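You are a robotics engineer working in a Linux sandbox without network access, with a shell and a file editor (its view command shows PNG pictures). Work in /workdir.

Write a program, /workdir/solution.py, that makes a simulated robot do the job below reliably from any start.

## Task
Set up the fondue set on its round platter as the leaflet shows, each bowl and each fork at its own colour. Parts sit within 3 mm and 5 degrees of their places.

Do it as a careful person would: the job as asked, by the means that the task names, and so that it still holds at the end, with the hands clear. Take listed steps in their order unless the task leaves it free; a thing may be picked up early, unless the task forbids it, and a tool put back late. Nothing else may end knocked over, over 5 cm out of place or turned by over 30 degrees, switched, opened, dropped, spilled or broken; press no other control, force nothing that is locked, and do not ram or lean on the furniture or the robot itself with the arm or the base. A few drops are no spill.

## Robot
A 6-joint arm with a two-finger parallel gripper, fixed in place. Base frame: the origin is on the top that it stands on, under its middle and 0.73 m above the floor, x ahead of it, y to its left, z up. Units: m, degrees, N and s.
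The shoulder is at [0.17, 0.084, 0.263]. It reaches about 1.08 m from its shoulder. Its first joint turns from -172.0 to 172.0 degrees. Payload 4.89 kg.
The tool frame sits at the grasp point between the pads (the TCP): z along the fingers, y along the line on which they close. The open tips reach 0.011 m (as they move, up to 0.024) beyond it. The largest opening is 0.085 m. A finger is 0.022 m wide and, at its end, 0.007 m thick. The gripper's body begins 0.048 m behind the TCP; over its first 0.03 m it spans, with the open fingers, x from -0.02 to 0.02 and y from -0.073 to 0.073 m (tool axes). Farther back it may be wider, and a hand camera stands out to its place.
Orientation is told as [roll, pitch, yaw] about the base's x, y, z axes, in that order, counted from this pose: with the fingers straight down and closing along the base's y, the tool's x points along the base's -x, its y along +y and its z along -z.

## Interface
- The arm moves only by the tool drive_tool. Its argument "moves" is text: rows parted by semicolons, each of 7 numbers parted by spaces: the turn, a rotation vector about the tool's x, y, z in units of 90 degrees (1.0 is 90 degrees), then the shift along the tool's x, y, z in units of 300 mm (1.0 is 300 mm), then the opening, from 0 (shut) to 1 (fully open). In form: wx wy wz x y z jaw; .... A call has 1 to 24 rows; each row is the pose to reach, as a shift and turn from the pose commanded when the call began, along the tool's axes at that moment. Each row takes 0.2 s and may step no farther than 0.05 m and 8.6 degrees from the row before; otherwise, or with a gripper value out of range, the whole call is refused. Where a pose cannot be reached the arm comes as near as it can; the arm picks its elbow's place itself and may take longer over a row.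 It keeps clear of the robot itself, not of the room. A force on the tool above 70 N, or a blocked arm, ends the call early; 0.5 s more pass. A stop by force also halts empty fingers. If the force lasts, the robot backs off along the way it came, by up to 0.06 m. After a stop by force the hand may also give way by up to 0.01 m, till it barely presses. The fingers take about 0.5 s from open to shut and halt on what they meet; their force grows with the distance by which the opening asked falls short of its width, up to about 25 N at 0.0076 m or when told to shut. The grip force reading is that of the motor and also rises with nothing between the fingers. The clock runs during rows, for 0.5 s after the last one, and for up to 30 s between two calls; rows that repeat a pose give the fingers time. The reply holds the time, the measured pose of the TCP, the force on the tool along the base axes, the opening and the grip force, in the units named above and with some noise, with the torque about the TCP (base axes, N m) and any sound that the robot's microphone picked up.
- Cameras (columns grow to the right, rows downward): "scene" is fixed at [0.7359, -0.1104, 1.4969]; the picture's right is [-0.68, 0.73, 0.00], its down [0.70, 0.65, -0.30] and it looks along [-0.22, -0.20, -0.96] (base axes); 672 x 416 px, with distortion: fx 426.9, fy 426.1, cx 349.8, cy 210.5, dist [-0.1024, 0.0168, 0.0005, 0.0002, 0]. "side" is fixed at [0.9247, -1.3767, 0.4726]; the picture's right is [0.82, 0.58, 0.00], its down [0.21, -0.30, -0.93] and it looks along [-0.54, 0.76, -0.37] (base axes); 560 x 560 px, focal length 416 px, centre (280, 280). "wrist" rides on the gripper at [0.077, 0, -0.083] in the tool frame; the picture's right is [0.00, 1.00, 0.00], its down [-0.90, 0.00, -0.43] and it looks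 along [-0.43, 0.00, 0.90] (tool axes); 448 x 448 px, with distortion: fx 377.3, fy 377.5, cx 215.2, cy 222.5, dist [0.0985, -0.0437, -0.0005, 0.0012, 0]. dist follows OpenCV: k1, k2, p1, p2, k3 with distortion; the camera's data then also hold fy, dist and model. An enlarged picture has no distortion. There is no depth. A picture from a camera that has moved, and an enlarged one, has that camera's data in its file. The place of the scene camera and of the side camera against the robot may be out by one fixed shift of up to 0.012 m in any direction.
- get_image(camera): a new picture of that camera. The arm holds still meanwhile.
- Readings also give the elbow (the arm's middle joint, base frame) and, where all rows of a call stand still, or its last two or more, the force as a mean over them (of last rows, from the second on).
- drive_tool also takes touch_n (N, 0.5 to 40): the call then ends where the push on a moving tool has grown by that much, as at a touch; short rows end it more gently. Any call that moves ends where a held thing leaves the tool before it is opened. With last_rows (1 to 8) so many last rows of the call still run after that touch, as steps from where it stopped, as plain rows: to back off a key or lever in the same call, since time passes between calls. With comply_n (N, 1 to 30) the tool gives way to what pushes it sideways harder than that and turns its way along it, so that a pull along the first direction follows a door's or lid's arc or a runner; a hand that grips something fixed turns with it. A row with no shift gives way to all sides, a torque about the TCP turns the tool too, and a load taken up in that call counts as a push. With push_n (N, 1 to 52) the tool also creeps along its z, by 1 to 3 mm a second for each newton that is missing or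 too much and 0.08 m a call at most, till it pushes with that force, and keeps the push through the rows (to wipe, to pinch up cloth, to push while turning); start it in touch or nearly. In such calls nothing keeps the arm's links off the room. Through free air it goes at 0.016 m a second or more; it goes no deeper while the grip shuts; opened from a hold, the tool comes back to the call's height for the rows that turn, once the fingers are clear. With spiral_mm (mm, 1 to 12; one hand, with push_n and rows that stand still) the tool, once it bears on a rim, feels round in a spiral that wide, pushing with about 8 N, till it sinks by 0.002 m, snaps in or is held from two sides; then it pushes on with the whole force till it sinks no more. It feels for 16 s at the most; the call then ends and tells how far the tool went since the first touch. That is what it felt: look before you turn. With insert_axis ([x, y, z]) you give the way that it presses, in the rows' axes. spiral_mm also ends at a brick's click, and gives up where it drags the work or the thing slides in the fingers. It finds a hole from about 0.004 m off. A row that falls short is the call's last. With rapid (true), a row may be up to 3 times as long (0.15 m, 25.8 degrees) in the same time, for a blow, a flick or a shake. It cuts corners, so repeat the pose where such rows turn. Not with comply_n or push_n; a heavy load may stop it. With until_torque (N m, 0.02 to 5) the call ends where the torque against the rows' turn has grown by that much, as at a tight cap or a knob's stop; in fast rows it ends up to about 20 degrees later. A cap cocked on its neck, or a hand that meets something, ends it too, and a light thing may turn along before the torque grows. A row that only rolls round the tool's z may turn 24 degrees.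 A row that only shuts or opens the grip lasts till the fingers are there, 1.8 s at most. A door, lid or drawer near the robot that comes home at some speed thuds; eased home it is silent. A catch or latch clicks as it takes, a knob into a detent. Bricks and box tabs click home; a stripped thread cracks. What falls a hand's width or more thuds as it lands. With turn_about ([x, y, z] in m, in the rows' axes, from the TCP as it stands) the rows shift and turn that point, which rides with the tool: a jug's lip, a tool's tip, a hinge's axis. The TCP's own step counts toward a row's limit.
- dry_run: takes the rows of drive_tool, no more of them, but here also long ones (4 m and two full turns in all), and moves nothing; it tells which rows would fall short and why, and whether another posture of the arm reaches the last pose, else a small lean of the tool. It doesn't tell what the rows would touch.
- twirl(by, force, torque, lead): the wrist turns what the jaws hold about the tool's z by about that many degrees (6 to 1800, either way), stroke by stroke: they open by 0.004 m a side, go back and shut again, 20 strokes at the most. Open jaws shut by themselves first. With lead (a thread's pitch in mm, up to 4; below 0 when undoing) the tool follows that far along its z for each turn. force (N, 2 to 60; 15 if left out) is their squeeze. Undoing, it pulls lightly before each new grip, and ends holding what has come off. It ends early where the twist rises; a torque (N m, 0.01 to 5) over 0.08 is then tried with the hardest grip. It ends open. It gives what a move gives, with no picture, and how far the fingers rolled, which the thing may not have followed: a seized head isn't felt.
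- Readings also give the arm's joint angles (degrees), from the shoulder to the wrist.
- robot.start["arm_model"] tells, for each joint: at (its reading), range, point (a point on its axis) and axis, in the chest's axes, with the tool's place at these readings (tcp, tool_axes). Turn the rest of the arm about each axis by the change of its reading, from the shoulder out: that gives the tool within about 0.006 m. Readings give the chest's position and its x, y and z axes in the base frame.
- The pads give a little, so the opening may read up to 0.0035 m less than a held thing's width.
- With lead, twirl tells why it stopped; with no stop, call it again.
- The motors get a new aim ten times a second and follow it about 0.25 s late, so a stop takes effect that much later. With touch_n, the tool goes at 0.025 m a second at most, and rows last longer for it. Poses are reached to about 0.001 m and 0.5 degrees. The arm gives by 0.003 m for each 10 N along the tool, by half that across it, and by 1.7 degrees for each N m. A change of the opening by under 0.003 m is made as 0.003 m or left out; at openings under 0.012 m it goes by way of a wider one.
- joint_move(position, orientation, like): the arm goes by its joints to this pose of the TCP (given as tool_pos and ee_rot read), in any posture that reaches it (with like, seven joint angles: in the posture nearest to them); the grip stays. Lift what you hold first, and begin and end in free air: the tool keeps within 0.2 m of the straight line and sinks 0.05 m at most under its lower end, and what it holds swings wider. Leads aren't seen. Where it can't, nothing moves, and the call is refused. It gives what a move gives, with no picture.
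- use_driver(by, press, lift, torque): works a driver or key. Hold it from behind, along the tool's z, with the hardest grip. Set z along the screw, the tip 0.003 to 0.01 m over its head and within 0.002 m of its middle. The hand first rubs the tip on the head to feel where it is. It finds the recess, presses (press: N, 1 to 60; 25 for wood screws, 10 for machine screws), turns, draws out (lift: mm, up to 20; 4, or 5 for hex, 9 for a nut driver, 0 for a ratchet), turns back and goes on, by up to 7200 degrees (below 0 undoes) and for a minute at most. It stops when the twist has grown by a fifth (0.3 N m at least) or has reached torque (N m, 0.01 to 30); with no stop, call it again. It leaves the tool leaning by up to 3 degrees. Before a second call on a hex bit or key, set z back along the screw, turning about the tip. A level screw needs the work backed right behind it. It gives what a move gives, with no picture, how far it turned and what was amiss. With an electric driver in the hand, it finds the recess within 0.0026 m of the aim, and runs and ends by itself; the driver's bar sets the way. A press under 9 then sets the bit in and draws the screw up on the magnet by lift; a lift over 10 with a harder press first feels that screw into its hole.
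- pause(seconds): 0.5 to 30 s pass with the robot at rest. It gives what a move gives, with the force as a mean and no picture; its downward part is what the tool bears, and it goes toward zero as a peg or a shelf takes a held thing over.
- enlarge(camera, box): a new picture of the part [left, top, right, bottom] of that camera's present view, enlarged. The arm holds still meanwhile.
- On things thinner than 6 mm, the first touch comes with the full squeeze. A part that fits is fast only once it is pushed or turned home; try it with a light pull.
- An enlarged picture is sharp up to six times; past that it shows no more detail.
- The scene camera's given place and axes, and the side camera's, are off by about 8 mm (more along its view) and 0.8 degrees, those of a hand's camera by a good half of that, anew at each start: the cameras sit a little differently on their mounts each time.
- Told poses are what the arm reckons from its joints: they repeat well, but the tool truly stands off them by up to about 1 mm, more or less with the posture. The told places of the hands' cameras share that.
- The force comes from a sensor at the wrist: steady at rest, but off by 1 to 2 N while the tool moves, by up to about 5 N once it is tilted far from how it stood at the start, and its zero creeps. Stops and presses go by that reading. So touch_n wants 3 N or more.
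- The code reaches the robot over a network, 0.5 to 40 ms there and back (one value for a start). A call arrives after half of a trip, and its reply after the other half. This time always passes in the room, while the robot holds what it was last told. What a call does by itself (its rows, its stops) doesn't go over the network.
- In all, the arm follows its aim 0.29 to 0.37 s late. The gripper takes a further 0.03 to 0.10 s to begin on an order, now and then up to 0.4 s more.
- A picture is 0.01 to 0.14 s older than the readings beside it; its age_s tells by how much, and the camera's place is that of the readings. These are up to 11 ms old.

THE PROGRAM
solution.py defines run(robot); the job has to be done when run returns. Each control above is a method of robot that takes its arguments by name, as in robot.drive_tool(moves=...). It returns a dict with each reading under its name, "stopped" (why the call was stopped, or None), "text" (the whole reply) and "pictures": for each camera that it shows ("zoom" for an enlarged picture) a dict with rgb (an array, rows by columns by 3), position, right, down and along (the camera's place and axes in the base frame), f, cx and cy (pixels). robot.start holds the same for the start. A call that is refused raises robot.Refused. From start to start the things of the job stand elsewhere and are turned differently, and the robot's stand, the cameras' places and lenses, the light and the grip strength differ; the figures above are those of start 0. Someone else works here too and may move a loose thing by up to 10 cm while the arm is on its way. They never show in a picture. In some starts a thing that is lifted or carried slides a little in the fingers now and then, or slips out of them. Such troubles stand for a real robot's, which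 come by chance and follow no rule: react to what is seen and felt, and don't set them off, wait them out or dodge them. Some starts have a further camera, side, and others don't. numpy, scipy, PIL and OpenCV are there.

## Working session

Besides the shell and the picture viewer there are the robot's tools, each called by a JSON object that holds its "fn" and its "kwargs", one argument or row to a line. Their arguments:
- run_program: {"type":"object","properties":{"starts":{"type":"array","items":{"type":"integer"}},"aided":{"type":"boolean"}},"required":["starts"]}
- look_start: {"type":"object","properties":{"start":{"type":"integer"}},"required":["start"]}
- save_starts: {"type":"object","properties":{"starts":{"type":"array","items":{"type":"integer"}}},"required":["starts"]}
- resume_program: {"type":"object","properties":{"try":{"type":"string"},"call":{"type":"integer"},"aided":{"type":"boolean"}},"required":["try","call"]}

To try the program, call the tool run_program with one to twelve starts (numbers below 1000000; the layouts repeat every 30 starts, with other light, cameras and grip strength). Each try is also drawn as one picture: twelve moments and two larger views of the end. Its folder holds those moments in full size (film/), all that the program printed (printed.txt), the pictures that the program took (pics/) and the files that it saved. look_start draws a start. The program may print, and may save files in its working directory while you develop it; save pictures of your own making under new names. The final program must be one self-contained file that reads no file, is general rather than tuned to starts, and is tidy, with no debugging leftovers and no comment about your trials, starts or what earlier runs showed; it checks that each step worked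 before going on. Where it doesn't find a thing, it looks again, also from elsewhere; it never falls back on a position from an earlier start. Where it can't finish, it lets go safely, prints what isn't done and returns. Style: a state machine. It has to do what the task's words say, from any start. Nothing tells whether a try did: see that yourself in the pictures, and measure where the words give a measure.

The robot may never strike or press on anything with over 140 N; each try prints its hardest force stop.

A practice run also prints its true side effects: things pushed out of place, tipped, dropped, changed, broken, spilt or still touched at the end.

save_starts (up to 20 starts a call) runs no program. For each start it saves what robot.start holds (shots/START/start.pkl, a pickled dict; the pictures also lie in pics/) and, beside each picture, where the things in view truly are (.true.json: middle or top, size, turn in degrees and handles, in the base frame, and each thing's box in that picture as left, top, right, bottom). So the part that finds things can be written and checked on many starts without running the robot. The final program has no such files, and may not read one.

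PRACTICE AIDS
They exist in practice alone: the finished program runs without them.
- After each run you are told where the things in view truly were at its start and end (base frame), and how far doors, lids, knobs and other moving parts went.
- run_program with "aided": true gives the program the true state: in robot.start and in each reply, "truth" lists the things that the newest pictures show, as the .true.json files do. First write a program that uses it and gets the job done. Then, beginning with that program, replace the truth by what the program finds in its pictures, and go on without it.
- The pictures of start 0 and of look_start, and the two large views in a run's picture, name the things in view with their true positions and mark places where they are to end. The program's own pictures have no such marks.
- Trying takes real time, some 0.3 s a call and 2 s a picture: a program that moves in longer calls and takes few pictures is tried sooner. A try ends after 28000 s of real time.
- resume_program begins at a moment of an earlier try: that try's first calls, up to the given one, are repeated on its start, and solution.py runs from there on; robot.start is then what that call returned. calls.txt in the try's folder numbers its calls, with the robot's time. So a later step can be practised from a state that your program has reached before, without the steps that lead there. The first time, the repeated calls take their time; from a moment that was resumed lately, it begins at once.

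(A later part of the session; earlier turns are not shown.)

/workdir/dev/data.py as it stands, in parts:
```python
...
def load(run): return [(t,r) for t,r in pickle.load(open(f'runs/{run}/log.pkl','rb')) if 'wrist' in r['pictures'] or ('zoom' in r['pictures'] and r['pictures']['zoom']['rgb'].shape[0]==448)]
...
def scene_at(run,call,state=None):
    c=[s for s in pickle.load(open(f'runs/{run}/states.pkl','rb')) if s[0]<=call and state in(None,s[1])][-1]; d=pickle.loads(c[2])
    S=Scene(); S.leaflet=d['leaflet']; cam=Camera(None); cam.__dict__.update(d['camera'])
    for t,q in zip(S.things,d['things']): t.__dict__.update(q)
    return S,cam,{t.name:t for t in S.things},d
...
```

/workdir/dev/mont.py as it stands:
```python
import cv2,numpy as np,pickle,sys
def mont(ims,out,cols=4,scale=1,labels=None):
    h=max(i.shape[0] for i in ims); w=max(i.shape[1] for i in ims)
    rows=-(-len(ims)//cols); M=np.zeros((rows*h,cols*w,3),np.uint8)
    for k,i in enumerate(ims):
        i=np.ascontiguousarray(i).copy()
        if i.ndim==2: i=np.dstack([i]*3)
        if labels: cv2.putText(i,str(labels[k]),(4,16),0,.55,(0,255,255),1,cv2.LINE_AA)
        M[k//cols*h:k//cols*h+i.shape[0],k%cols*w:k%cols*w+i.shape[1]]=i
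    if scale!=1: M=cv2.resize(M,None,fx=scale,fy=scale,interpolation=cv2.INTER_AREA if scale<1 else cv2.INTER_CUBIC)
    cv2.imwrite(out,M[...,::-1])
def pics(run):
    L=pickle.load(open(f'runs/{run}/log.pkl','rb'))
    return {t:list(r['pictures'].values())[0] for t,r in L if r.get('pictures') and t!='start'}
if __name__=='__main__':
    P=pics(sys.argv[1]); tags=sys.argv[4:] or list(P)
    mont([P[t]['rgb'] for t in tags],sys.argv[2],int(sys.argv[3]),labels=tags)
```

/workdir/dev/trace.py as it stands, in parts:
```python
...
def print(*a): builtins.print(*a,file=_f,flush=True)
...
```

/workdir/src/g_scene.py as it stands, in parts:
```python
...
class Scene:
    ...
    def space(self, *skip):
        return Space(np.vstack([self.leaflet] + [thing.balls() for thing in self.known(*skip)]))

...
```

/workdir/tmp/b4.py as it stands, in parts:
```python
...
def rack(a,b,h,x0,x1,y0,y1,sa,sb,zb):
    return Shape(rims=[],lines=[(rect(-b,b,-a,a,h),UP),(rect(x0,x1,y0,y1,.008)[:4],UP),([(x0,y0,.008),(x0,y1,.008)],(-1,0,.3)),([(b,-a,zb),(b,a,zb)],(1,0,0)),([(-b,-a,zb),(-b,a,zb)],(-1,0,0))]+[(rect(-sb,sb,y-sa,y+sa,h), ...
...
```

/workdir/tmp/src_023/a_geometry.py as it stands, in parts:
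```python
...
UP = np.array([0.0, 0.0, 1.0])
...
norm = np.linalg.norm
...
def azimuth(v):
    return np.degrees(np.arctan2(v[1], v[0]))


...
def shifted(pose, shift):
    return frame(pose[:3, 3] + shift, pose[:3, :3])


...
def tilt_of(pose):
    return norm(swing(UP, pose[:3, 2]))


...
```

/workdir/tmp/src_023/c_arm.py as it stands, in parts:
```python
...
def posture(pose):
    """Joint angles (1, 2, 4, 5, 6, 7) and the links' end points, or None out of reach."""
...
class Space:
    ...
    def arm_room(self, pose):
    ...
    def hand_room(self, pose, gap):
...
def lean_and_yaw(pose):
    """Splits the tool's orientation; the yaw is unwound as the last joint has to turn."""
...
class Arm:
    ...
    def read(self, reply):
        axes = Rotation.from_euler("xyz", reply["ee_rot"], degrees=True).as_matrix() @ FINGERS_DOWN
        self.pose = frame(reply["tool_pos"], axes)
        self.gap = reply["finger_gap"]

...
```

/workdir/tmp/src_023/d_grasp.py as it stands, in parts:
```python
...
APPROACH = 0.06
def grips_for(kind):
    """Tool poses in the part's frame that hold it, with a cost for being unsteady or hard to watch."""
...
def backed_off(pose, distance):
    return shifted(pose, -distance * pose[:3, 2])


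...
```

```bash
cd /workdir && cat src/f_vision.py; cat dev/data.py; cat dev/resume.py; cat dev/trace.py
```

```text
# ------------------------------------------------------------------ pictures and fitting shapes to them

# Ranges of hue (degrees), saturation and brightness.
COLOURS = dict(red=(-22, 11, 0.4, 1, 0.04, 2), yellow=(39, 68, 0.48, 1, 0.04, 2), green=(80, 170, 0.22, 1, 0.04, 2),
               blue=(195, 245, 0.28, 1, 0.04, 2), purple=(252, 320, 0.25, 1, 0.04, 2), white=(0, 360, 0, 0.22, 0.18, 2),
               brass=(33, 62, 0.3, 1, 0.04, 2), iron=(0, 360, 0, 0.25, 0, 0.55), steel=(0, 360, 0, 0.27, 0, 2),
               wood=(5, 28, 0.3, 1, 0.04, 2), paper=(0, 360, 0, 0.17, 0.4, 2), table=(20, 52, 0.17, 0.55, 0.22, 2))
EDGE_CONTRAST = 5.0


def told_pose(picture):
    u, _, v = np.linalg.svd(np.array([picture["right"], picture["down"], picture["along"]]).T)
    return frame(picture["position"], u @ v)


def edge_tensor(rgb):
    """Products of the colour gradients; in deep shade, where the grain is strong, they are taken more coarsely."""
    tones = 16 * np.sqrt(rgb.astype(np.float32) + 4)
    fine, coarse = (cv2.GaussianBlur(tones, (0, 0), size) for size in (0.7, 1.6))
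    brightest = cv2.blur(cv2.dilate(coarse.max(2), np.ones((9, 9))), (9, 9))
    shade = np.clip((135 - brightest) / 35, 0, 1)[..., None]
    gx, gy = (((1 - shade) * cv2.Scharr(fine, -1, *order) + 3 * shade * cv2.Scharr(coarse, -1, *order)) / 32
              for order in ((1, 0), (0, 1)))
    return np.dstack([(gx * gx).sum(2), (gx * gy).sum(2), (gy * gy).sum(2)])


class Camera:
    """The wrist camera: its told place on the tool, that place's error, and the gains that undo its colour cast."""

    def __init__(self, mount):
        self.mount, self.error, self.balance = mount, np.zeros(6), np.ones(3)

    def viewpoint(self, target, distance, yaw, pitch, above=0.0):
        """The tool pose from which the target is in the middle of the picture, or so many focal lengths above."""
        pose = hand_pose((0, 0, 0), yaw, pitch)
        return shifted(pose, target - apply(pose @ self.mount, distance * unit([0, -above, 1])))


class View:
    """One undistorted picture of the wrist camera, with the fingers masked out."""

    def __init__(self, picture, gap, camera):
        self.camera, self.told = camera, told_pose(picture)
        self.tool = self.told @ inverse(camera.mount)
        f, cx, cy = picture["f"], picture["cx"] - 0.5, picture["cy"] - 0.5
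        self.matrix = np.array([[f, 0, cx], [0, picture.get("fy", f), cy], [0, 0, 1]])
        self.rgb = np.ascontiguousarray(picture["rgb"])
        self.free = np.full(self.rgb.shape[:2], 255, np.uint8)
        if "dist" in picture:
            maps = cv2.initUndistortRectifyMap(self.matrix, np.array(picture["dist"], float), None, self.matrix,
                                               self.rgb.shape[1::-1], cv2.CV_32FC1)
            self.rgb = cv2.remap(self.rgb, *maps, cv2.INTER_CUBIC, borderMode=cv2.BORDER_REPLICATE)
            self.free = cv2.remap(self.free, *maps, cv2.INTER_NEAREST)
        for low, high in zip(*(corners[:3] for corners in hand_boxes(gap))):
            for side in (1, -1):
                corners = np.array(list(itertools.product(*zip(low, high)))) * [1, side, 1]
                corners[:, 1] = side * np.maximum(side * corners[:, 1], gap / 2)
                pixels = self.project(apply(self.tool, corners))
                cv2.fillConvexPoly(self.free, cv2.convexHull(pixels.clip(-9000, 9000).astype(np.int32)), 0)
        self.free = cv2.erode(self.free, np.ones((5, 5), np.uint8), borderValue=0)
        self.tensor = edge_tensor(self.rgb)
        self.maps = {}

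    @property
    def pose(self):
        return self.told @ nudged(self.camera.error)

    def project(self, points):
        rays = apply(inverse(self.pose), points) @ self.matrix.T
        return rays[..., :2] / np.maximum(rays[..., 2:], 1e-3)

    def on_level(self, pixels, height):
        """Where the rays through the pixels meet a level plane."""
        rays = np.c_[pixels, np.ones(len(pixels))] @ np.linalg.inv(self.matrix).T @ self.pose[:3, :3].T
        return self.pose[:3, 3] + rays * ((height - self.pose[2, 3]) / np.minimum(rays[:, 2:], -1e-3))

    def scale(self, point):
        """Pixels to the metre at a point."""
        return self.matrix[0, 0] / norm(point - self.pose[:3, 3])

    @staticmethod
    def sample(image, pixels):
        flat = np.ascontiguousarray(pixels.reshape(len(pixels), -1, 2), np.float32)
        return cv2.remap(image, flat, None, cv2.INTER_LINEAR).reshape(pixels.shape[:-1] + image.shape[2:])

    def sight(self, points, others=()):
        """The points' pixels, and which of them neither the fingers nor other things hide."""
        pixels, eye = self.project(points), self.pose[:3, 3]
        seen = self.sample(self.free, pixels) == 255
        middle = points.mean(0)
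        size = norm(points - middle, axis=1).max()
        for kind, place in others:
            if seen.any() and line_distance(place[None, :3, 3], eye, middle)[0] < size + EXTENT[kind]:
                back = inverse(place)
                seen &= ~hidden(SOLIDS[kind], apply(back, eye), apply(back, points))
        return pixels, seen

    def edges(self, shape, pose, others=()):
        """The shape's edge points that are in sight, with their pixels and normals, and their share."""
        eye = self.pose[:3, 3]
        points, directions, shown = shape.edges(apply(inverse(pose), eye))
        points, directions = apply(pose, points[shown]), directions[shown] @ pose[:3, :3].T
        pixels, seen = self.sight(points, others)
        run = self.project(points + 1e-4 * directions / norm(directions, axis=1)[:, None]) - pixels
        normals = run[:, ::-1] * [1, -1] / (norm(run, axis=1)[:, None] + 1e-12)
        return points[seen], pixels[seen], normals[seen], seen.mean()

    def across(self, pixels, normals, offsets):
        """Steepness across each edge at the offsets, and how clearly an edge runs that way there."""
        xx, xy, yy = np.moveaxis(self.sample(self.tensor, pixels[:, None] + offsets[:, None] * normals[:, None]), 2, 0)
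        nx, ny = normals[:, :1], normals[:, 1:]
        power, total = np.maximum(xx * nx * nx + 2 * xy * nx * ny + yy * ny * ny, 0), xx + yy + 1e-6
        return np.sqrt(power), (power / total) ** 6 * total / (total + EDGE_CONTRAST ** 2)

    def colour(self, name):
        if name not in self.maps:
            balanced = (cv2.blur(self.rgb, (3, 3)) * self.camera.balance / 255).astype(np.float32)
            hue, saturation, value = cv2.split(cv2.cvtColor(balanced, cv2.COLOR_RGB2HSV))
            start, end, least, most, darkest, brightest = COLOURS[name]
            inside = ((hue - start) % 360 <= end - start) & (least <= saturation) & (saturation <= most)
            inside &= (darkest <= value) & (value <= brightest)
            is_plain = (self.free > 0) & (inside | (value > 0.06))
            self.maps[name] = np.where(is_plain, 255 * inside, 90).astype(np.uint8)
        return self.maps[name]

    def edge_map(self, sector, slack):
        """How clearly an edge faces one of twelve ways, within so many pixels of each pixel."""
        if (sector, slack) not in self.maps:
            xx, xy, yy = np.moveaxis(self.tensor, 2, 0)
            nx, ny, _ = polar(1, 15 * sector)
            total = xx + yy + 1e-6
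            clear = ((xx * nx * nx + 2 * xy * nx * ny + yy * ny * ny) / total) ** 8 * total / (total + 2 * EDGE_CONTRAST ** 2)
            near = cv2.dilate(clear.astype(np.float32), np.ones((2 * slack + 1,) * 2))
            near = 0.7 * cv2.blur(near, (2 * slack + 1,) * 2) + 0.3 * near
            self.maps[sector, slack] = np.where(self.free, 255 * near, 80).astype(np.uint8)
        return self.maps[sector, slack]


def hidden(solids, eye, points):
    """Which points one of the cylinders hides from the eye."""
    blocked = np.zeros(len(points), bool)
    for start, end, radius in solids:
        length, axis = norm(end - start), unit(end - start)
        rays, offset = points - eye, eye - start
        rise = rays @ axis + 1e-12
        ends = np.sort([-(offset @ axis) / rise, (length - offset @ axis) / rise], 0).clip(0, 0.99)
        flat, base = rays - np.outer(rise, axis), offset - (offset @ axis) * axis
        share = np.clip(-(flat @ base) / ((flat * flat).sum(1) + 1e-12), *ends)
        blocked |= (ends[1] > ends[0]) & (norm(base + share[:, None] * flat, axis=1) < radius + 0.001)
    return blocked


def match(shape, pose, views, others=()):
    """How well the edges in sight are borne out (0 to 1), and how much of the shape is in sight."""
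    clear, share = [np.zeros(0)], 0.0
    for view in views:
        _, pixels, normals, seen = view.edges(shape, pose, others)
        share = max(share, seen)
        if len(pixels):
            slack = max(0.6, 0.0004 * view.scale(pose[:3, 3]))
            clear.append(view.across(pixels, normals, np.array([-slack, 0, slack]))[1].max(1))
    clear = np.concatenate(clear)
    return clear.sum() / (len(clear) + 3), share


def edge_gaps(view, shape, pose, reach, others):
    """Edge points, how far the picture's edges lie from them, their weights and their sensitivity."""
    points, pixels, normals, _ = view.edges(shape, pose, others)
    if not len(points):
        return np.zeros((0, 3)), np.zeros(0), np.zeros(0), np.zeros((0, 3))
    scale = view.scale(points.mean(0))
    width = max(reach * scale, 0.9)
    step = max(0.5, width / 6)
    offsets = step * np.arange(-np.ceil(2.2 * width / step), np.ceil(2.2 * width / step) + 1)
    steep, clear = view.across(pixels, normals, offsets)
    window = np.exp(-0.5 * (offsets / width) ** 2)
    if reach > 0.001:
        pull = clear ** 2 * window
        gaps, weights = pull @ offsets / (pull.sum(1) + 1e-6), pull.max(1)
    else:
        peaks = (steep[:, 1:-1] >= steep[:, :-2]) & (steep[:, 1:-1] > steep[:, 2:])
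        merit = peaks * (clear * np.sqrt(steep) * window)[:, 1:-1]
        row, best = np.arange(len(points)), merit.argmax(1) + 1
        before, at, after = steep[row, best - 1], steep[row, best], steep[row, best + 1]
        gaps = offsets[best] + step * np.clip(0.5 * (before - after) / np.minimum(before - 2 * at + after, -1e-6), -1, 1)
        weights = (merit.max(1) > 0) * clear[row, best] / (1 + (gaps / width) ** 2) ** 2
    local = apply(inverse(view.pose), points)
    slope = np.c_[normals, -(normals * local[:, :2]).sum(1) / local[:, 2]] * (view.matrix[0, 0] / local[:, 2:])
    return points, gaps, weights / (0.5 + 0.0008 * scale) ** 2, slope @ view.pose[:3, :3].T


def nudged(change):
    return frame(change[:3], rotation(np.degrees(change[3:])))


def fit(shape, pose, views, spread, reach=0.004, others=(), about=None, camera=None):
    """Moves the shape onto the pictures' edges.

    spread tells how far it may be off: three shifts and three turns, in the frame about.
    With a camera, the camera's place on its mount is fitted too.
    """
    about = frame(pose[:3, 3]) if about is None else about
    pivot = about[:3, 3]
    basis = np.kron(np.eye(2), about[:3, :3]) * np.r_[spread[:3], np.radians(spread[3:])]
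    mount = np.r_[[0.006] * 3, np.radians([0.6] * 3)] * (camera is not None)
    start, amount = shifted(pose, -pivot), np.zeros(12)
    if camera:
        amount[6:] = camera.error / mount
    stages = [r for r in (0.012, 0.008, 0.005, 0.0035, 0.0025, 0.0017, 0.0012) if r <= reach]
    for stage in sorted(stages * 2, reverse=True) + [0.001, 0.0007, 0.0005, 0.0005]:
        normal, side = np.eye(12), -amount
        for view in views:
            points, gaps, weights, slope = edge_gaps(view, shape, pose, stage, others)
            eye, arms = view.pose, points - pivot - basis[:3] @ amount[:6]
            rows = np.c_[np.c_[slope, np.cross(arms, slope)] @ basis,
                         -np.c_[slope @ eye[:3, :3], np.cross(points - eye[:3, 3], slope) @ eye[:3, :3]] * mount]
            normal += rows.T @ (rows * weights[:, None])
            side = side + rows.T @ (gaps * weights) * (1.6 if stage > 0.001 else 1.0)
        amount += np.linalg.solve(normal, side)
        pose = shifted(nudged(basis @ amount[:6]) @ start, pivot)
        if camera:
            camera.error = mount * amount[6:]
    return pose


def colour_share(shape, own_colour, pose, views, others=()):
    """How many of the shape's patches in sight have their colour (0 to 1)."""
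    shares = [0.5]
    for view in views:
        for colour, points in shape.patches:
            pixels, seen = view.sight(apply(pose, points), others)
            shares += list(view.sample(view.colour(colour or own_colour), pixels)[seen] / 255)
    return np.mean(shares)


def sweep(shape, own_colour, guesses, views, span, step):
    """Slides each guessed pose over a square of the table; returns the best places, best first."""
    count = 2 * int(span / step) + 1
    grid = np.array([[step, 0, -step * (count // 2)], [0, step, -step * (count // 2)], [0, 0, 0]])
    found = []
    for guess, view in itertools.product(guesses, views):
        eye = view.pose
        points, directions, shown = shape.edges(apply(inverse(guess), eye[:3, 3]))
        chosen = np.flatnonzero(shown)[::int(shown.sum() / 60) + 1]
        points, directions = apply(guess, points[chosen]), directions[chosen] @ guess[:3, :3].T
        run = view.project(points + 1e-4 * directions) - view.project(points)
        sectors = np.round(np.degrees(np.arctan2(-run[:, 0], run[:, 1])) / 15).astype(int) % 12
        slack = int(np.clip(0.8 * step * view.scale(guess[:3, 3]), 1, 6))
        edges = [(view.edge_map(sector, slack), point) for sector, point in zip(sectors, points)]
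        colours = [(view.colour(colour or own_colour), point) for colour, points in shape.patches
                   for point in apply(guess, points)]
        lens, score = view.matrix @ eye[:3, :3].T, 1.0
        for layers, floor in ((edges, 0.0), (colours, 0.3)):
            total = np.zeros((count, count), np.float32)
            for image, point in layers:
                total += cv2.warpPerspective(image, lens @ (grid + np.outer(point - eye[:3, 3], UP)), (count, count),
                                             borderValue=50, flags=cv2.INTER_NEAREST | cv2.WARP_INVERSE_MAP)
            score = score * (floor + (1 - floor) * total / (255 * len(layers) + 1))
        for _ in range(4):
            row, column = np.unravel_index(score.argmax(), score.shape)
            found.append((score[row, column], shifted(guess, grid @ [column, row, 1])))
            cv2.circle(score, (int(column), int(row)), 5, 0, -1)
    return [pose for _, pose in sorted(found, key=lambda entry: -entry[0])]
import pickle,glob,sys,time
sys.path.insert(0,'dev')
for f in sorted(glob.glob('src/[a-g]_*.py')): exec(compile(open(f).read(),f,'exec'))
from mont import mont
np.set_printoptions(suppress=True,precision=2,linewidth=160)
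NAMES={'burner':'spirit burner','top':'burner top','stand':'iron pot stand','pot':'fondue pot','ring':'splash ring','platter':'fondue platter'}
TH=dict(burner=.03,top=.023,bowl=.036,stand=.088,pot=.085,ring=.028,fork=.23,platter=.082)
RUNS=['014_start16']+[f'016_start{s}' for s in (31,32,35,38,39,44)]
def load(run): return [(t,r) for t,r in pickle.load(open(f'runs/{run}/log.pkl','rb')) if 'wrist' in r['pictures'] or ('zoom' in r['pictures'] and r['pictures']['zoom']['rgb'].shape[0]==448)]
def mkview(r,cam):
    p=list(r['pictures'].values())[0]
    if cam.mount is None: cam.mount=inverse(r['tool'])@told_pose(p)
    return View(p,r['gap'],cam)
def truth(r,name):
    kind=name.split()[-1]; n=NAMES.get(kind) or name.replace(' bowl',' sauce bowl').replace(' fork',' fondue fork')
    for q in r['truth']:
        if q['name']==n: return spun(q['yaw'],q['centre'])@frame([-.048*(kind=="pot"),0,-TH[kind]/2]),q['tilt']
    return None,None
def draw(v,items,k=2,box=None):
    im=cv2.resize(v.rgb,None,fx=k,fy=k,interpolation=cv2.INTER_CUBIC)
    for shape,pose,*o in items:
        for u in (v.edges(shape,pose,*o)[1]+.5)*k-.5: cv2.circle(im,tuple(int(round(a*16)) for a in u),16,(0,255,255),-1,cv2.LINE_AA,4)
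    return im
def loadcam(run):
    c=Camera(None); c.error=pickle.load(open('tmp/cams.pkl','rb'))[run]; return c
def scene_at(run,call,state=None):
    c=[s for s in pickle.load(open(f'runs/{run}/states.pkl','rb')) if s[0]<=call and state in(None,s[1])][-1]; d=pickle.loads(c[2])
    S=Scene(); S.leaflet=d['leaflet']; cam=Camera(None); cam.__dict__.update(d['camera'])
    for t,q in zip(S.things,d['things']): t.__dict__.update(q)
    return S,cam,{t.name:t for t in S.things},d
_L={}
def pics(run,a,b=None):
    if run not in _L: _L.clear(); _L[run]=pickle.load(open(f'runs/{run}/log.pkl','rb'))
    return [(t,r) for t,r in _L[run] if a<=int(t.split('_')[0])<=(b or a)]
def views(run,cam,a,b=None): return [mkview(r,cam) for t,r in pics(run,a,b)]
"""resume.py RUN CALL [STATE] [maxcalls]: builds solution.py that goes on from the state that began after CALL calls"""
import sys,pickle,os
run,call=sys.argv[1],int(sys.argv[2])
c=[s for s in pickle.load(open(f'runs/{run}/states.pkl','rb')) if s[0]==call and (len(sys.argv)<4 or s[1]==sys.argv[3])][0]
os.system('python3 dev/build.py dev/trace.py')
open('solution.py','a').write(f"RESUME={(*c,int(sys.argv[4]) if len(sys.argv)>4 else 9999)!r}\n"); print(c[:2])


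# ---- development tracing (not part of the final program)
import pickle,time,builtins,traceback
_f=open('trace.txt','w')
def print(*a): builtins.print(*a,file=_f,flush=True)
np.set_printoptions(suppress=True,linewidth=200)
NAMES={'burner':'spirit burner','top':'burner top','stand':'iron pot stand','pot':'fondue pot','ring':'splash ring','platter':'fondue platter'}
TH=dict(burner=.03,top=.023,bowl=.036,stand=.088,pot=.085,ring=.028,fork=.23,platter=.082)
def tname(t): return NAMES.get(t.kind) or (f'{t.colour} sauce bowl' if t.kind=='bowl' else f'{t.colour} fondue fork')
class Spy:
    def __init__(s,r): s.r=r; s.start=r.start; s.Refused=r.Refused; s.log=[]; s.truth={}; s.tag=''; s.n=0; s.job=None; s.t=0; s.states=[]
    def __getattr__(s,n):
        def f(**k):
            rep=getattr(s.r,n)(**k); s.n+=1; s.t=rep.get('time_s',s.t)
            for t in rep.get('truth',[]): s.truth[t['name']]=t
            if rep.get('pictures'): s.log.append((f'{s.n}_{s.tag}',dict(rep,tool=s.job.arm.pose,gap=s.job.arm.gap)))
            if rep['stopped'] and 'as much as was asked' not in rep['stopped']: print('   STOP',s.n,rep['stopped'][:100],rep.get('force'),rep.get('tool_pos'),rep.get('finger_gap'))
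            for k in rep:
                if 'heard' in k or 'leant' in k or 'out of reach' in k: print('   NOTE',s.n,k,str(rep[k])[:100])
            return rep
        return f
def terr(r,t):
    q=r.truth.get(tname(t))
    if q is None or t.pose is None: return ''
    sym=SYMMETRY[t.kind]
    return f"[vs truth {((apply(t.pose,[.048*(t.kind=='pot'),0,TH[t.kind]/2])-q['centre'])*1000).round(1)} y{wrap(yaw_of(t.pose)-q['yaw'],sym) if sym else 0:.1f} t{q['tilt']}]"
def snapshot(job):
    d={k:v for k,v in job.__dict__.items() if k not in('step','robot','arm','scene','camera','part','rack_views','platter_views','part_views')}
    return pickle.dumps(dict(job=d,things=[dict(t.__dict__) for t in job.scene.things],leaflet=job.scene.leaflet,camera=dict(job.camera.__dict__),part=job.part and job.part.name,aim=job.arm.aim,opening=job.arm.opening,nviews=(len(job.rack_views),len(job.platter_views))))
def restore(job,blob):
    d=pickle.loads(blob); job.__dict__.update(d['job']); job.scene.leaflet=d['leaflet']; job.camera.__dict__.update(d['camera']); job.arm.aim=d['aim']; job.arm.opening=d['opening']
    for t,q in zip(job.scene.things,d['things']):
        t.__dict__.update(q)
        if t.name==d['part']: job.part=t
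    v=job.picture(); job.rack_views=[v]*d['nviews'][0]; job.platter_views=[v]*d['nviews'][1]
RESUME=None
def run(robot):
    r=Spy(robot); job=r.job=Job(r); step=job.step
    def traced(state):
        r.tag=(job.part.name+'_' if job.part else '')+state.name; n0=r.n; c0=time.process_time(); r.states.append((r.n,state.name,snapshot(job)))
        nxt=step(state); p=job.part; s=''
        if p is not None and p.pose is not None and state.name not in('SURVEY',):
            s=f"{p.name} {(p.position*1000).round(1)} t{tilt_of(p.pose):.1f} gap {job.arm.gap*1000:.1f} {terr(r,p)}"
            if state.name in('LOWER','CHECK') and job.spot is None: s+=f" err {(job.errors(p)*[1000,1000,1,1]).round(1)} placed {p.placed}"
            if state.name in('APPROACH','CARRY'): l,y=lean_and_yaw(job.arm.aim); s+=f" lean {l[:2].round()} yaw {y:.0f}"
        if state.name in('SURVEY','CALIBRATE'): s='doubt: '+', '.join(t.name for t in job.scene.things if t.in_doubt)
        if state.name=='CALIBRATE': s+=f" cam {(job.camera.error[:3]*1000).round(1)} {np.degrees(job.camera.error[3:]).round(2)} leaflet {len(job.scene.leaflet)} {terr(r,job.scene.platter)}"
        if 'RACK' in state.name and job.scene.rack.pose is not None: s=f"rack {(job.scene.rack.position*1000).round()} yaw {yaw_of(job.scene.rack.pose):.1f} pulled {job.pulled:.3f}"
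        print(f"{n0:4d} {state.name:9s} cpu{time.process_time()-c0:4.1f} {s}")
        return nxt
    job.step=traced
    try:
        if RESUME:
            r.n=RESUME[0]; restore(job,RESUME[2]); state=State[RESUME[1]]
            while state is not State.DONE and r.n<RESUME[0]+RESUME[3]: state=job.step(state)
        else: job.run()
    except Exception: print(traceback.format_exc()); builtins.print(traceback.format_exc()[-600:])
    finally:
        pickle.dump(r.log,open('log.pkl','wb')); pickle.dump(r.states,open('states.pkl','wb'))
        builtins.print('undone:',[p.name for p in job.scene.parts if not p.placed],'setbacks',job.setbacks,'calls',r.n,'t',r.t)
```

```bash
cd /workdir && tail -30 runs/023_start79/trace.txt | cut -c1-170; cat > tmp/t1.py <<'E'
exec(open('dev/data.py').read())
import json
for s in range(30):
    f=sorted(glob.glob(f'shots/{s}/pics/*scene*.true.json'))
    T=json.load(open(f[0]))
    T=T if isinstance(T,list) else T.get('things',T)
    d={t['name']:t for t in T}
    r=d.get('splash ring'); p=d.get('fondue pot'); st=d.get('iron pot stand')
    def rr(t): 
        if t is None: return None
        c=t.get('centre') or t.get('middle'); return np.round(c,3), round(float(np.hypot(c[0]-0.06,c[1])),3), t.get('tilt')
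    print(s,rr(r),rr(st),rr(p))
E
python3 tmp/t1.py
```

```text
CHOOSE: there is no room to take hold of the ring or what is in its way
 352 CHOOSE    cpu 0.0 ring [ 501.8 -925.5    6.3] t6.7 gap 72.8 [vs truth [-0.6 -0.1 -0.8] y-0.1 t7]
 352 RECOVER   cpu 0.0 ring [ 501.8 -925.5    6.3] t6.7 gap 72.8 [vs truth [-0.6 -0.1 -0.8] y-0.1 t7]
 356 SURVEY    cpu 0.2 doubt: 
 360 SURVEY    cpu 0.0 doubt: 
CHOOSE: there is no room to take hold of the ring or what is in its way
 360 CHOOSE    cpu 0.0 ring [ 501.8 -925.4    6.6] t6.7 gap 72.8 [vs truth [-0.7 -0.1 -0.5] y-0.1 t7]
 360 RECOVER   cpu 0.0 ring [ 501.8 -925.4    6.6] t6.7 gap 72.8 [vs truth [-0.7 -0.1 -0.5] y-0.1 t7]
 364 SURVEY    cpu 0.2 doubt: 
 368 SURVEY    cpu 0.0 doubt: 
CHOOSE: there is no room to take hold of the ring or what is in its way
 368 CHOOSE    cpu 0.0 ring [ 501.7 -925.3    6.9] t6.9 gap 72.8 [vs truth [-0.7  0.1 -0.2] y-0.0 t7]
 368 RECOVER   cpu 0.0 ring [ 501.7 -925.3    6.9] t6.9 gap 72.8 [vs truth [-0.7  0.1 -0.2] y-0.0 t7]
 372 SURVEY    cpu 0.2 doubt: 
 376 SURVEY    cpu 0.0 doubt: 
CHOOSE: there is no room to take hold of the ring or what is in its way
 376 CHOOSE    cpu 0.0 ring [ 501.8 -925.5    6.6] t6.8 gap 72.8 [vs truth [-0.7 -0.1 -0.5] y-0.1 t7]
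 376 RECOVER   cpu 0.0 ring [ 501.8 -925.5    6.6] t6.8 gap 72.8 [vs truth [-0.7 -0.1 -0.5] y-0.1 t7]
 380 SURVEY    cpu 0.1 doubt: 
 384 SURVEY    cpu 0.0 doubt: 
CHOOSE: there is no room to take hold of the ring or what is in its way
 384 CHOOSE    cpu 0.0 ring [ 501.9 -925.4    6.4] t6.8 gap 72.8 [vs truth [-0.6 -0.  -0.7] y-0.0 t7]
 384 RECOVER   cpu 0.0 ring [ 501.9 -925.4    6.4] t6.8 gap 72.8 [vs truth [-0.6 -0.  -0.7] y-0.0 t7]
 388 SURVEY    cpu 0.1 doubt: 
 392 SURVEY    cpu 0.0 doubt: 
Giving up: the ring could not be set in its place
 392 CHOOSE    cpu 0.0 
 392 RETURN_RACK cpu 0.2 rack [ 244. -151.   -0.] yaw 1.8 pulled -0.001
Not done: the ring is not in its place; the red fork is not in its place; the purple fork is not in its place; the white fork is not in its place; the blue fork is not in
 403 FINISH    cpu 0.0 
0 (array([ 0.47, -0.93,  0.02]), 1.019, 7) (array([ 0.42, -0.75,  0.05]), 0.83, 0) (array([ 0.18, -0.88,  0.05]), 0.889, 8)
1 (array([ 0.37, -0.93,  0.02]), 0.976, 0) (array([ 0.46, -0.73,  0.05]), 0.828, 5) (array([ 0.11, -0.83,  0.05]), 0.837, 0)
2 (array([ 0.38, -0.92,  0.02]), 0.973, 0) (array([ 0.36, -0.74,  0.05]), 0.799, 0) (array([ 0.14, -0.86,  0.05]), 0.862, 0)
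3 (array([ 0.41, -0.92,  0.02]), 0.982, 0) (array([ 0.46, -0.77,  0.05]), 0.87, 5) (array([ 0.19, -0.89,  0.05]), 0.895, 0)
4 (array([ 0.46, -0.92,  0.02]), 1.001, 0) (array([ 0.49, -0.72,  0.05]), 0.838, 5) (array([ 0.19, -0.8 ,  0.05]), 0.807, 0)
5 (array([ 0.43, -0.93,  0.02]), 1.005, 0) (array([ 0.5 , -0.76,  0.05]), 0.878, 5) (array([ 0.17, -0.82,  0.05]), 0.828, 0)
6 (array([ 0.44, -0.89,  0.02]), 0.962, 0) (array([ 0.38, -0.73,  0.05]), 0.8, 0) (array([ 0.16, -0.85,  0.05]), 0.857, 0)
7 (array([ 0.37, -0.91,  0.02]), 0.965, 0) (array([ 0.37, -0.75,  0.05]), 0.813, 0) (array([ 0.21, -0.81,  0.05]), 0.827, 0)
8 (array([ 0.39, -0.92,  0.02]), 0.981, 0) (array([ 0.35, -0.76,  0.05]), 0.81, 0) (array([ 0.17, -0.87,  0.05]), 0.874, 0)
9 (array([ 0.47, -0.87,  0.02]), 0.967, 0) (array([ 0.42, -0.7 ,  0.05]), 0.785, 0) (array([ 0.21, -0.82,  0.05]), 0.837, 0)
10 (array([ 0.44, -0.9 ,  0.02]), 0.974, 0) (array([ 0.43, -0.74,  0.05]), 0.825, 0) (array([ 0.21, -0.85,  0.05]), 0.864, 0)
11 (array([ 0.47, -0.92,  0.02]), 1.01, 0) (array([ 0.43, -0.76,  0.05]), 0.843, 0) (array([ 0.23, -0.84,  0.05]), 0.862, 0)
12 (array([ 0.43, -0.92,  0.02]), 0.993, 8) (array([ 0.44, -0.74,  0.05]), 0.831, 5) (array([ 0.17, -0.78,  0.05]), 0.789, 0)
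13 (array([ 0.41, -0.91,  0.02]), 0.971, 0) (array([ 0.5 , -0.72,  0.05]), 0.849, 5) (array([ 0.22, -0.87,  0.05]), 0.883, 0)
14 (array([ 0.46, -0.92,  0.02]), 1.004, 0) (array([ 0.42, -0.73,  0.05]), 0.821, 0) (array([ 0.21, -0.88,  0.05]), 0.891, 0)
15 (array([ 0.43, -0.92,  0.02]), 0.99, 0) (array([ 0.42, -0.73,  0.05]), 0.813, 0) (array([ 0.21, -0.81,  0.05]), 0.818, 0)
16 (array([ 0.42, -0.91,  0.02]), 0.979, 0) (array([ 0.44, -0.75,  0.05]), 0.839, 0) (array([ 0.17, -0.89,  0.05]), 0.897, 0)
17 (array([ 0.46, -0.88,  0.02]), 0.965, 0) (array([ 0.43, -0.68,  0.05]), 0.777, 0) (array([ 0.14, -0.74,  0.04]), 0.745, 10)
18 (array([ 0.47, -0.92,  0.02]), 1.004, 0) (array([ 0.43, -0.73,  0.05]), 0.819, 0) (array([ 0.21, -0.87,  0.05]), 0.887, 0)
19 (array([ 0.5 , -0.93,  0.02]), 1.027, 7) (array([ 0.43, -0.74,  0.05]), 0.827, 0) (array([ 0.26, -0.81,  0.05]), 0.837, 0)
20 (array([ 0.44, -0.93,  0.02]), 1.006, 6) (array([ 0.43, -0.72,  0.05]), 0.811, 5) (array([ 0.19, -0.87,  0.05]), 0.877, 0)
21 (array([ 0.4 , -0.93,  0.02]), 0.99, 0) (array([ 0.48, -0.74,  0.05]), 0.845, 5) (array([ 0.25, -0.81,  0.05]), 0.829, 0)
22 (array([ 0.46, -0.93,  0.02]), 1.007, 0) (array([ 0.49, -0.73,  0.05]), 0.848, 5) (array([ 0.17, -0.86,  0.05]), 0.863, 0)
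23 (array([ 0.44, -0.91,  0.02]), 0.985, 0) (array([ 0.48, -0.74,  0.05]), 0.849, 5) (array([ 0.28, -0.82,  0.05]), 0.845, 0)
24 (array([ 0.38, -0.92,  0.02]), 0.974, 0) (array([ 0.38, -0.76,  0.05]), 0.825, 0) (array([ 0.12, -0.83,  0.05]), 0.831, 0)
25 (array([ 0.44, -0.9 ,  0.02]), 0.977, 0) (array([ 0.43, -0.74,  0.05]), 0.829, 0) (array([ 0.21, -0.87,  0.05]), 0.888, 6)
26 (array([ 0.46, -0.91,  0.02]), 0.99, 0) (array([ 0.43, -0.72,  0.05]), 0.809, 0) (array([ 0.18, -0.86,  0.05]), 0.869, 0)
27 (array([ 0.44, -0.87,  0.02]), 0.949, 0) (array([ 0.43, -0.71,  0.05]), 0.802, 0) (array([ 0.2 , -0.77,  0.05]), 0.787, 6)
28 (array([ 0.49, -0.91,  0.02]), 1.007, 0) (array([ 0.42, -0.73,  0.05]), 0.818, 0) (array([ 0.27, -0.8 ,  0.05]), 0.826, 0)
29 (array([ 0.44, -0.93,  0.02]), 1.008, 0) (array([ 0.45, -0.73,  0.05]), 0.825, 0) (array([ 0.23, -0.86,  0.05]), 0.878, 0)
```

```bash
cd /workdir && cat > tmp/t1.py <<'E'
exec(open('dev/data.py').read())
S,cam,N,d=scene_at('023_start79',360,'CHOOSE')
ring=N['ring']; sp=S.space(ring); print(S.rack.position, ring.position, tilt_of(ring.pose), azimuth(ring.pose[:3,2]))
from collections import Counter
rows=[]
for grip,cost in grips_for('ring'):
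    pose=ring.pose@grip
    poses=[pose, backed_off(pose, 0.02), backed_off(pose, APPROACH), shifted(pose, .035 * UP), shifted(pose, .07 * UP)]
    if all(posture(p) for p in poses):
        a=min(sp.arm_room(p) for p in poses); h=min(sp.hand_room(p,.072) for p in poses)
        l,y=lean_and_yaw(pose)
        rows.append((min(a,h),a,h,norm(l),y,cost,posture(pose)[0].round()))
for r in sorted(rows,key=lambda r:-r[0])[:25]: print(np.round(r[:6],4),r[6])
print(len(rows))
E
python3 tmp/t1.py
```

```text
[ 0.38 -0.15 -0.  ] [ 0.5  -0.93  0.01] 6.7150780462188715 -22.40605585056206
[  -0.     -0.      0.03   45.41 -212.5     1.16] [-79.  87.  23. 146.  60. 144.]
[ -0.    -0.     0.03  45.41 -32.5    3.76] [-79.  87.  23. 146.  60. -36.]
[  -0.     -0.      0.03   38.61 -218.31    1.  ] [-77.  86.  22. 140.  69. 148.]
[ -0.    -0.     0.03  38.61 -38.31   3.25] [-77.  86.  22. 140.  69. -32.]
[ -0.01  -0.01   0.03  38.42 -32.58   3.25] [-78.  88.  16. 134.  65. -38.]
[  -0.01   -0.01    0.03   38.42 -212.58    1.  ] [-78.  88.  16. 134.  65. 142.]
[  -0.01   -0.01    0.03   45.31 -206.83    1.16] [-80.  89.  17. 138.  56. 137.]
[ -0.01  -0.01   0.03  45.31 -26.83   3.76] [-80.  89.  17. 138.  56. -43.]
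[  -0.01   -0.01    0.03   45.6  -218.17    1.16] [-78.  85.  28. 152.  65. 150.]
[ -0.01  -0.01   0.02  45.6  -38.17   3.76] [-78.  85.  28. 152.  65. -30.]
[  -0.01   -0.01    0.03   38.87 -224.04    1.  ] [-76.  84.  25. 145.  73. 154.]
[ -0.01  -0.01   0.03  38.87 -44.04   3.25] [-76.  84.  25. 145.  73. -26.]
[  -0.01   -0.01    0.03   45.86 -223.86    1.16] [-77.  84.  31. 157.  70. 155.]
[ -0.01  -0.01   0.02  45.86 -43.86   3.76] [-77.  84.  31. 157.  70. -25.]
[  -0.01   -0.01    0.03   39.21 -229.78    1.  ] [-75.  84.  27. 148.  78. 159.]
[ -0.01  -0.01   0.03  39.21 -49.78   3.25] [-75.  84.  27. 148.  78. -21.]
[  -0.02   -0.02    0.03   39.62 -235.53    1.  ] [-74.  83.  28. 151.  82. 165.]
[ -0.02  -0.02   0.03  39.62 -55.53   3.25] [-74.  83.  28. 151.  82. -15.]
[  -0.02   -0.02    0.03   46.19 -229.55    1.16] [-75.  83.  32. 160.  75. 160.]
[ -0.02  -0.02   0.02  46.19 -49.55   3.76] [-75.  83.  32. 160.  75. -20.]
[ -0.03  -0.03   0.03  40.1  -61.31   3.25] [-72.  84.  28. 152.  87. -10.]
[  -0.03   -0.03    0.03   46.59 -235.26    1.16] [-74.  83.  33. 162.  80. 165.]
[ -0.03  -0.03   0.02  46.59 -55.26   3.76] [-74.  83.  33. 162.  80. -15.]
[ -0.03  -0.03   0.03  40.63 -67.1    3.25] [-71.  84.  27. 152.  92.  -5.]
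[ -0.04  -0.04   0.02  47.05 -61.     3.76] [-73.  84.  33. 163.  86. -10.]
32
```

```bash
cd /workdir && for r in runs/02[123]_start*; do echo -n "$r: "; grep -E "(GRASP|LIFT|CARRY|LOWER) .*stand " $r/trace.txt | sed -E 's/ *([0-9]+) (....).*\] t([0-9.]+) gap ([0-9.]+).* t([0-9]+)\].*/\2 \3 g\4 T\5;/' | tr '\n' ' ' | cut -c1-220; echo; done; grep -n "stand" src/e_shapes.py; sed -n '/stand=/,/pot=/p' src/e_shapes.py
```

```text
runs/021_start60: GRAS 0.0 g14.8 T0; LIFT 0.5 g14.8 T1; CARR 0.1 g14.8 T1; LOWE 0.2 g14.8 T0; 

runs/021_start62: 
runs/021_start63: 
runs/021_start64: GRAS 6.2 g13.7 T5; LIFT 6.1 g13.7 T5; CARR 0.3 g13.7 T1; LOWE 0.4 g13.7 T0; 

runs/021_start66: 
runs/021_start67: GRAS 0.0 g14.8 T0; LIFT 0.1 g14.8 T0; CARR 0.3 g14.8 T0; LOWE 0.1 g14.8 T0; 

runs/022_start60: GRAS 0.1 g14.8 T0; LIFT 0.3 g14.8 T1; CARR 0.0 g14.8 T1; LOWE 0.4 g14.8 T0; 

runs/022_start62: GRAS 0.0 g14.7 T0; LIFT 0.5 g14.7 T1; CARR 0.3 g14.7 T0; LOWE 0.2 g14.7 T0; 

runs/022_start63: GRAS 5.3 g14.4 T5; LIFT 4.9 g14.4 T5; CARR 0.3 g14.4 T0; LOWE 0.3 g14.4 T0; 

runs/022_start65: GRAS 5.5 g14.0 T5; LIFT 4.9 g14.0 T5; CARR 0.4 g14.0 T1; LOWE 0.3 g14.0 T0; 

runs/022_start68: GRAS 0.1 g14.7 T0; LIFT 0.7 g14.7 T1; CARR 0.1 g14.7 T0; LOWE 0.2 g15.2 T0; 

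runs/022_start69: GRAS 0.0 g14.8 T0; LIFT 0.4 g14.8 T0; CARR 0.2 g14.8 T1; LOWE 0.1 g14.8 T0; 

runs/022_start70: GRAS 0.0 g15.0 T0; LIFT 0.4 g15.0 T0; CARR 0.1 g15.0 T0; LOWE 0.2 g15.0 T0; CARR 0.3 g15.0 T1; LOWE 0.2 g15.0 T0; CARR 0.1 g15.0 T1; LOWE 0.3 g15.0 T1; CARR 0.2 g15.0 T1; LOWE 0.1 g15.0 T1; CARR 0.4 g15.0 T1; LOWE 0.1 g1

runs/022_start71: GRAS 0.0 g14.1 T0; LIFT 0.2 g14.1 T0; CARR 0.3 g14.1 T1; LOWE 0.2 g14.1 T0; 

runs/023_start72: GRAS 5.2 g14.1 T5; LIFT 4.8 g14.1 T5; CARR 0.2 g14.1 T0; LOWE 0.1 g14.1 T0; 

runs/023_start73: GRAS 5.1 g14.1 T5; LIFT 5.8 g14.1 T5; CARR 0.3 g14.1 T0; LOWE 0.0 g14.1 T0; 

runs/023_start74: GRAS 0.0 g14.9 T0; LIFT 9.6 g16.8 T23; CARR 9.6 g10.0 T86; 

runs/023_start75: GRAS 0.1 g15.0 T0; LIFT 0.3 g15.0 T0; CARR 0.7 g15.0 T1; LOWE 0.2 g15.0 T0; 

runs/023_start76: 
runs/023_start77: GRAS 0.0 g15.1 T0; LIFT 0.8 g14.8 T1; CARR 0.3 g14.8 T1; LOWE 0.6 g15.1 T0; 

runs/023_start78: GRAS 0.1 g14.8 T0; LIFT 0.4 g14.8 T1; CARR 0.2 g14.8 T0; LOWE 0.1 g14.8 T0; 

runs/023_start79: GRAS 0.1 g14.9 T0; LIFT 0.6 g14.9 T1; CARR 0.2 g14.9 T0; LOWE 0.1 g14.9 T0; 

runs/023_start80: GRAS 5.2 g14.1 T5; LIFT 5.5 g14.1 T5; CARR 0.2 g14.1 T0; LOWE 0.2 g14.1 T0; 

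runs/023_start81: GRAS 5.5 g13.7 T5; LIFT 5.4 g13.7 T5; CARR 0.0 g13.7 T0; LOWE 0.3 g13.7 T0; 

runs/023_start82: GRAS 5.3 g14.1 T5; LIFT 5.4 g14.1 T5; CARR 0.6 g12.9 T1; LOWE 0.1 g12.9 T0; 

runs/023_start83: GRAS 5.3 g13.4 T5; LIFT 4.8 g13.4 T5; CARR 0.1 g13.4 T0; LOWE 0.1 g13.4 T0; 

117:    stand=Shape(
    stand=Shape(
        rims=[(0.0655, 0.088, ALL), (0.0537, 0.088, ALL), (0.0657, 0.0782, NEAR), (0.0520, 0.0785, FAR)]
        + [(0.0033, 0.0018, NEAR, frame(polar(LEG_CIRCLE, a))) for a in LEG_ANGLES],
        bodies=[(frame(polar(LEG_CIRCLE, a)), [(0.0036, 0.012), (0.0036, 0.078)]) for a in LEG_ANGLES],
        covers=[(0.0879, 0.0535, 0.0658), (0.0791, 0.0525, 0.0655)],
        patches=[("iron", circle(0.060, 12, 0.088 * UP))]),
    pot=Shape(
```

```bash
cd /workdir && grep -n -E "pot" runs/023_start77/trace.txt | cut -c1-160 | head -30; sed -n '/    pot=Shape/,/    fork=/p' src/e_shapes.py
```

```text
3:   9 CALIBRATE cpu18.9 doubt: stand, pot, ring cam [3.3 1.9 5.3] [ 0.11  0.12 -0.5 ] leaflet 120 [vs truth [-0.   0.7  0.5] y-0.2 t0]
109: 299 CHOOSE    cpu 0.3 pot [ 194.5 -736.8    8.9] t10.5 gap 34.4 [vs truth [-0.1 -1.9  0.1] y0.7 t10]
110: 299 APPROACH  cpu 0.7 pot [ 209.2 -726.3   20.8] t23.7 gap 26.3 [vs truth [ 9.1  3.8 -1.4] y1.8 t10] lean [9. 2.] yaw -38
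111:GRASP: the pot is not between the fingers
112: 306 GRASP     cpu 0.1 pot [ 188.9 -737.     4.6] t6.7 gap 26.3 [vs truth [-3.4 -1.1 -0.5] y0.1 t10]
113: 309 RECOVER   cpu 0.0 pot [ 188.9 -737.     4.6] t6.7 gap 26.3 [vs truth [-3.4 -1.1 -0.5] y0.1 t10]
116: 317 CHOOSE    cpu 0.3 pot [ 194.1 -734.5    9. ] t10.4 gap 26.3 [vs truth [-0.5  0.1  0.2] y0.5 t10]
117: 317 APPROACH  cpu 0.7 pot [ 211.4 -726.4   21.2] t25.8 gap 26.3 [vs truth [10.4  4.9 -3.3] y0.6 t10] lean [6. 3.] yaw -23
118:GRASP: the pot is not between the fingers
119: 324 GRASP     cpu 0.1 pot [ 188.3 -737.2    5. ] t6.8 gap 26.3 [vs truth [-4.  -1.5 -0.2] y0.4 t10]
120: 327 RECOVER   cpu 0.0 pot [ 188.3 -737.2    5. ] t6.8 gap 26.3 [vs truth [-4.  -1.5 -0.2] y0.4 t10]
123: 335 CHOOSE    cpu 0.3 pot [ 194.4 -734.1    9.4] t10.4 gap 26.3 [vs truth [-0.1  0.4  0.6] y0.5 t10]
124: 335 APPROACH  cpu 0.6 pot [ 179.7 -734.3    0.6] t0.0 gap 26.3 [vs truth [-8.2  1.6  1.1] y-1.0 t10] lean [-15.  10.] yaw 35
125:GRASP: the pot is not between the fingers
126: 342 GRASP     cpu 0.1 pot [ 201.5 -744.9    7.3] t17.1 gap 26.3 [vs truth [ 4.5 -4.3 -5.3] y0.0 t10]
127: 345 RECOVER   cpu 0.0 pot [ 201.5 -744.9    7.3] t17.1 gap 26.3 [vs truth [ 4.5 -4.3 -5.3] y0.0 t10]
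128: 349 SURVEY    cpu 0.2 doubt: pot
131: 358 CHOOSE    cpu 0.3 pot [ 194.9 -733.8   10.2] t10.8 gap 26.3 [vs truth [0.1 0.4 1. ] y0.6 t10]
132:APPROACH: the pot keeps showing somewhere else
133: 358 APPROACH  cpu 1.5 pot [ 189.4 -720.6   -0. ] t13.0 gap 26.3 [vs truth [-3.4  5.8 -8.4] y2.2 t10] lean [12. 25.] yaw -23
134: 371 RECOVER   cpu 0.0 pot [ 189.4 -720.6   -0. ] t13.0 gap 26.3 [vs truth [-3.4  5.8 -8.4] y2.2 t10]
137: 379 CHOOSE    cpu 0.3 pot [ 194.  -733.3   10. ] t10.2 gap 26.3 [vs truth [-0.5  0.8  1.4] y0.6 t10]
138:APPROACH: the pot keeps showing somewhere else
139: 379 APPROACH  cpu 1.3 pot [ 207.6 -742.1   17.7] t22.0 gap 26.3 [vs truth [ 7.6 -3.6 -1.7] y-0.3 t10] lean [-11.  10.] yaw 36
140: 392 RECOVER   cpu 0.0 pot [ 207.6 -742.1   17.7] t22.0 gap 26.3 [vs truth [ 7.6 -3.6 -1.7] y-0.3 t10]
141: 396 SURVEY    cpu 0.2 doubt: pot
144: 404 CHOOSE    cpu 0.3 pot [ 194.9 -733.2   10.2] t10.8 gap 26.3 [vs truth [0.1 0.6 0.9] y0.7 t10]
145: 404 APPROACH  cpu 1.4 pot [ 179.5 -734.8    0.1] t0.0 gap 26.3 [vs truth [-8.1 -1.5  0.6] y2.1 t10] lean [19.  9.] yaw -36
146: 417 GRASP     cpu 0.1 pot [ 196.2 -731.    10.4] t12.4 gap 5.9 [vs truth [ 6.7  2.4 -0.4] y-6.2 t10]
147: 421 LIFT      cpu 0.1 pot [ 188.3 -729.5   53.2] t11.7 gap 5.9 [vs truth [ 0.   0.4 -1.9] y0.2 t10]
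    pot=Shape(
        rims=[(0.0623, 0.085, ALL), (0.0595, 0.085, ALL), (0.0109, 0.1022, ALL, POT_HANDLE)],
        bodies=[(POT_HANDLE, [(0.0069, 0.006), (0.0069, 0.018)]),
                (POT_HANDLE, [(0.0101, 0.024), (0.0115, 0.058), (0.0109, 0.098)])],
        bulges=[(0.070, 0.045, 0.072, 45)],
        covers=[(0.0849, 0, 0.061)],
        patches=[("steel", circle(0.040, 8, 0.083 * UP))]),
    ring=Shape(
        rims=[(0.0641, 0.008, ALL), (0.0273, 0.028, ALL), (0.0289, 0.0165, NEAR), (0.0277, 0.0147, FAR)]
        + [(0.0034, 0, ALL, spun(a) @ frame([0.043, 0, 0.0123], rotation([0, 14, 0]))) for a in range(0, 360, 60)],
        covers=[(height, 0.0272, 0.0282) for height in (0.028, 0.025, 0.022, 0.019)],
        patches=[("steel", circle(0.052, 12, 0.011 * UP, np.pi / 12))]),
    fork=Shape(
```

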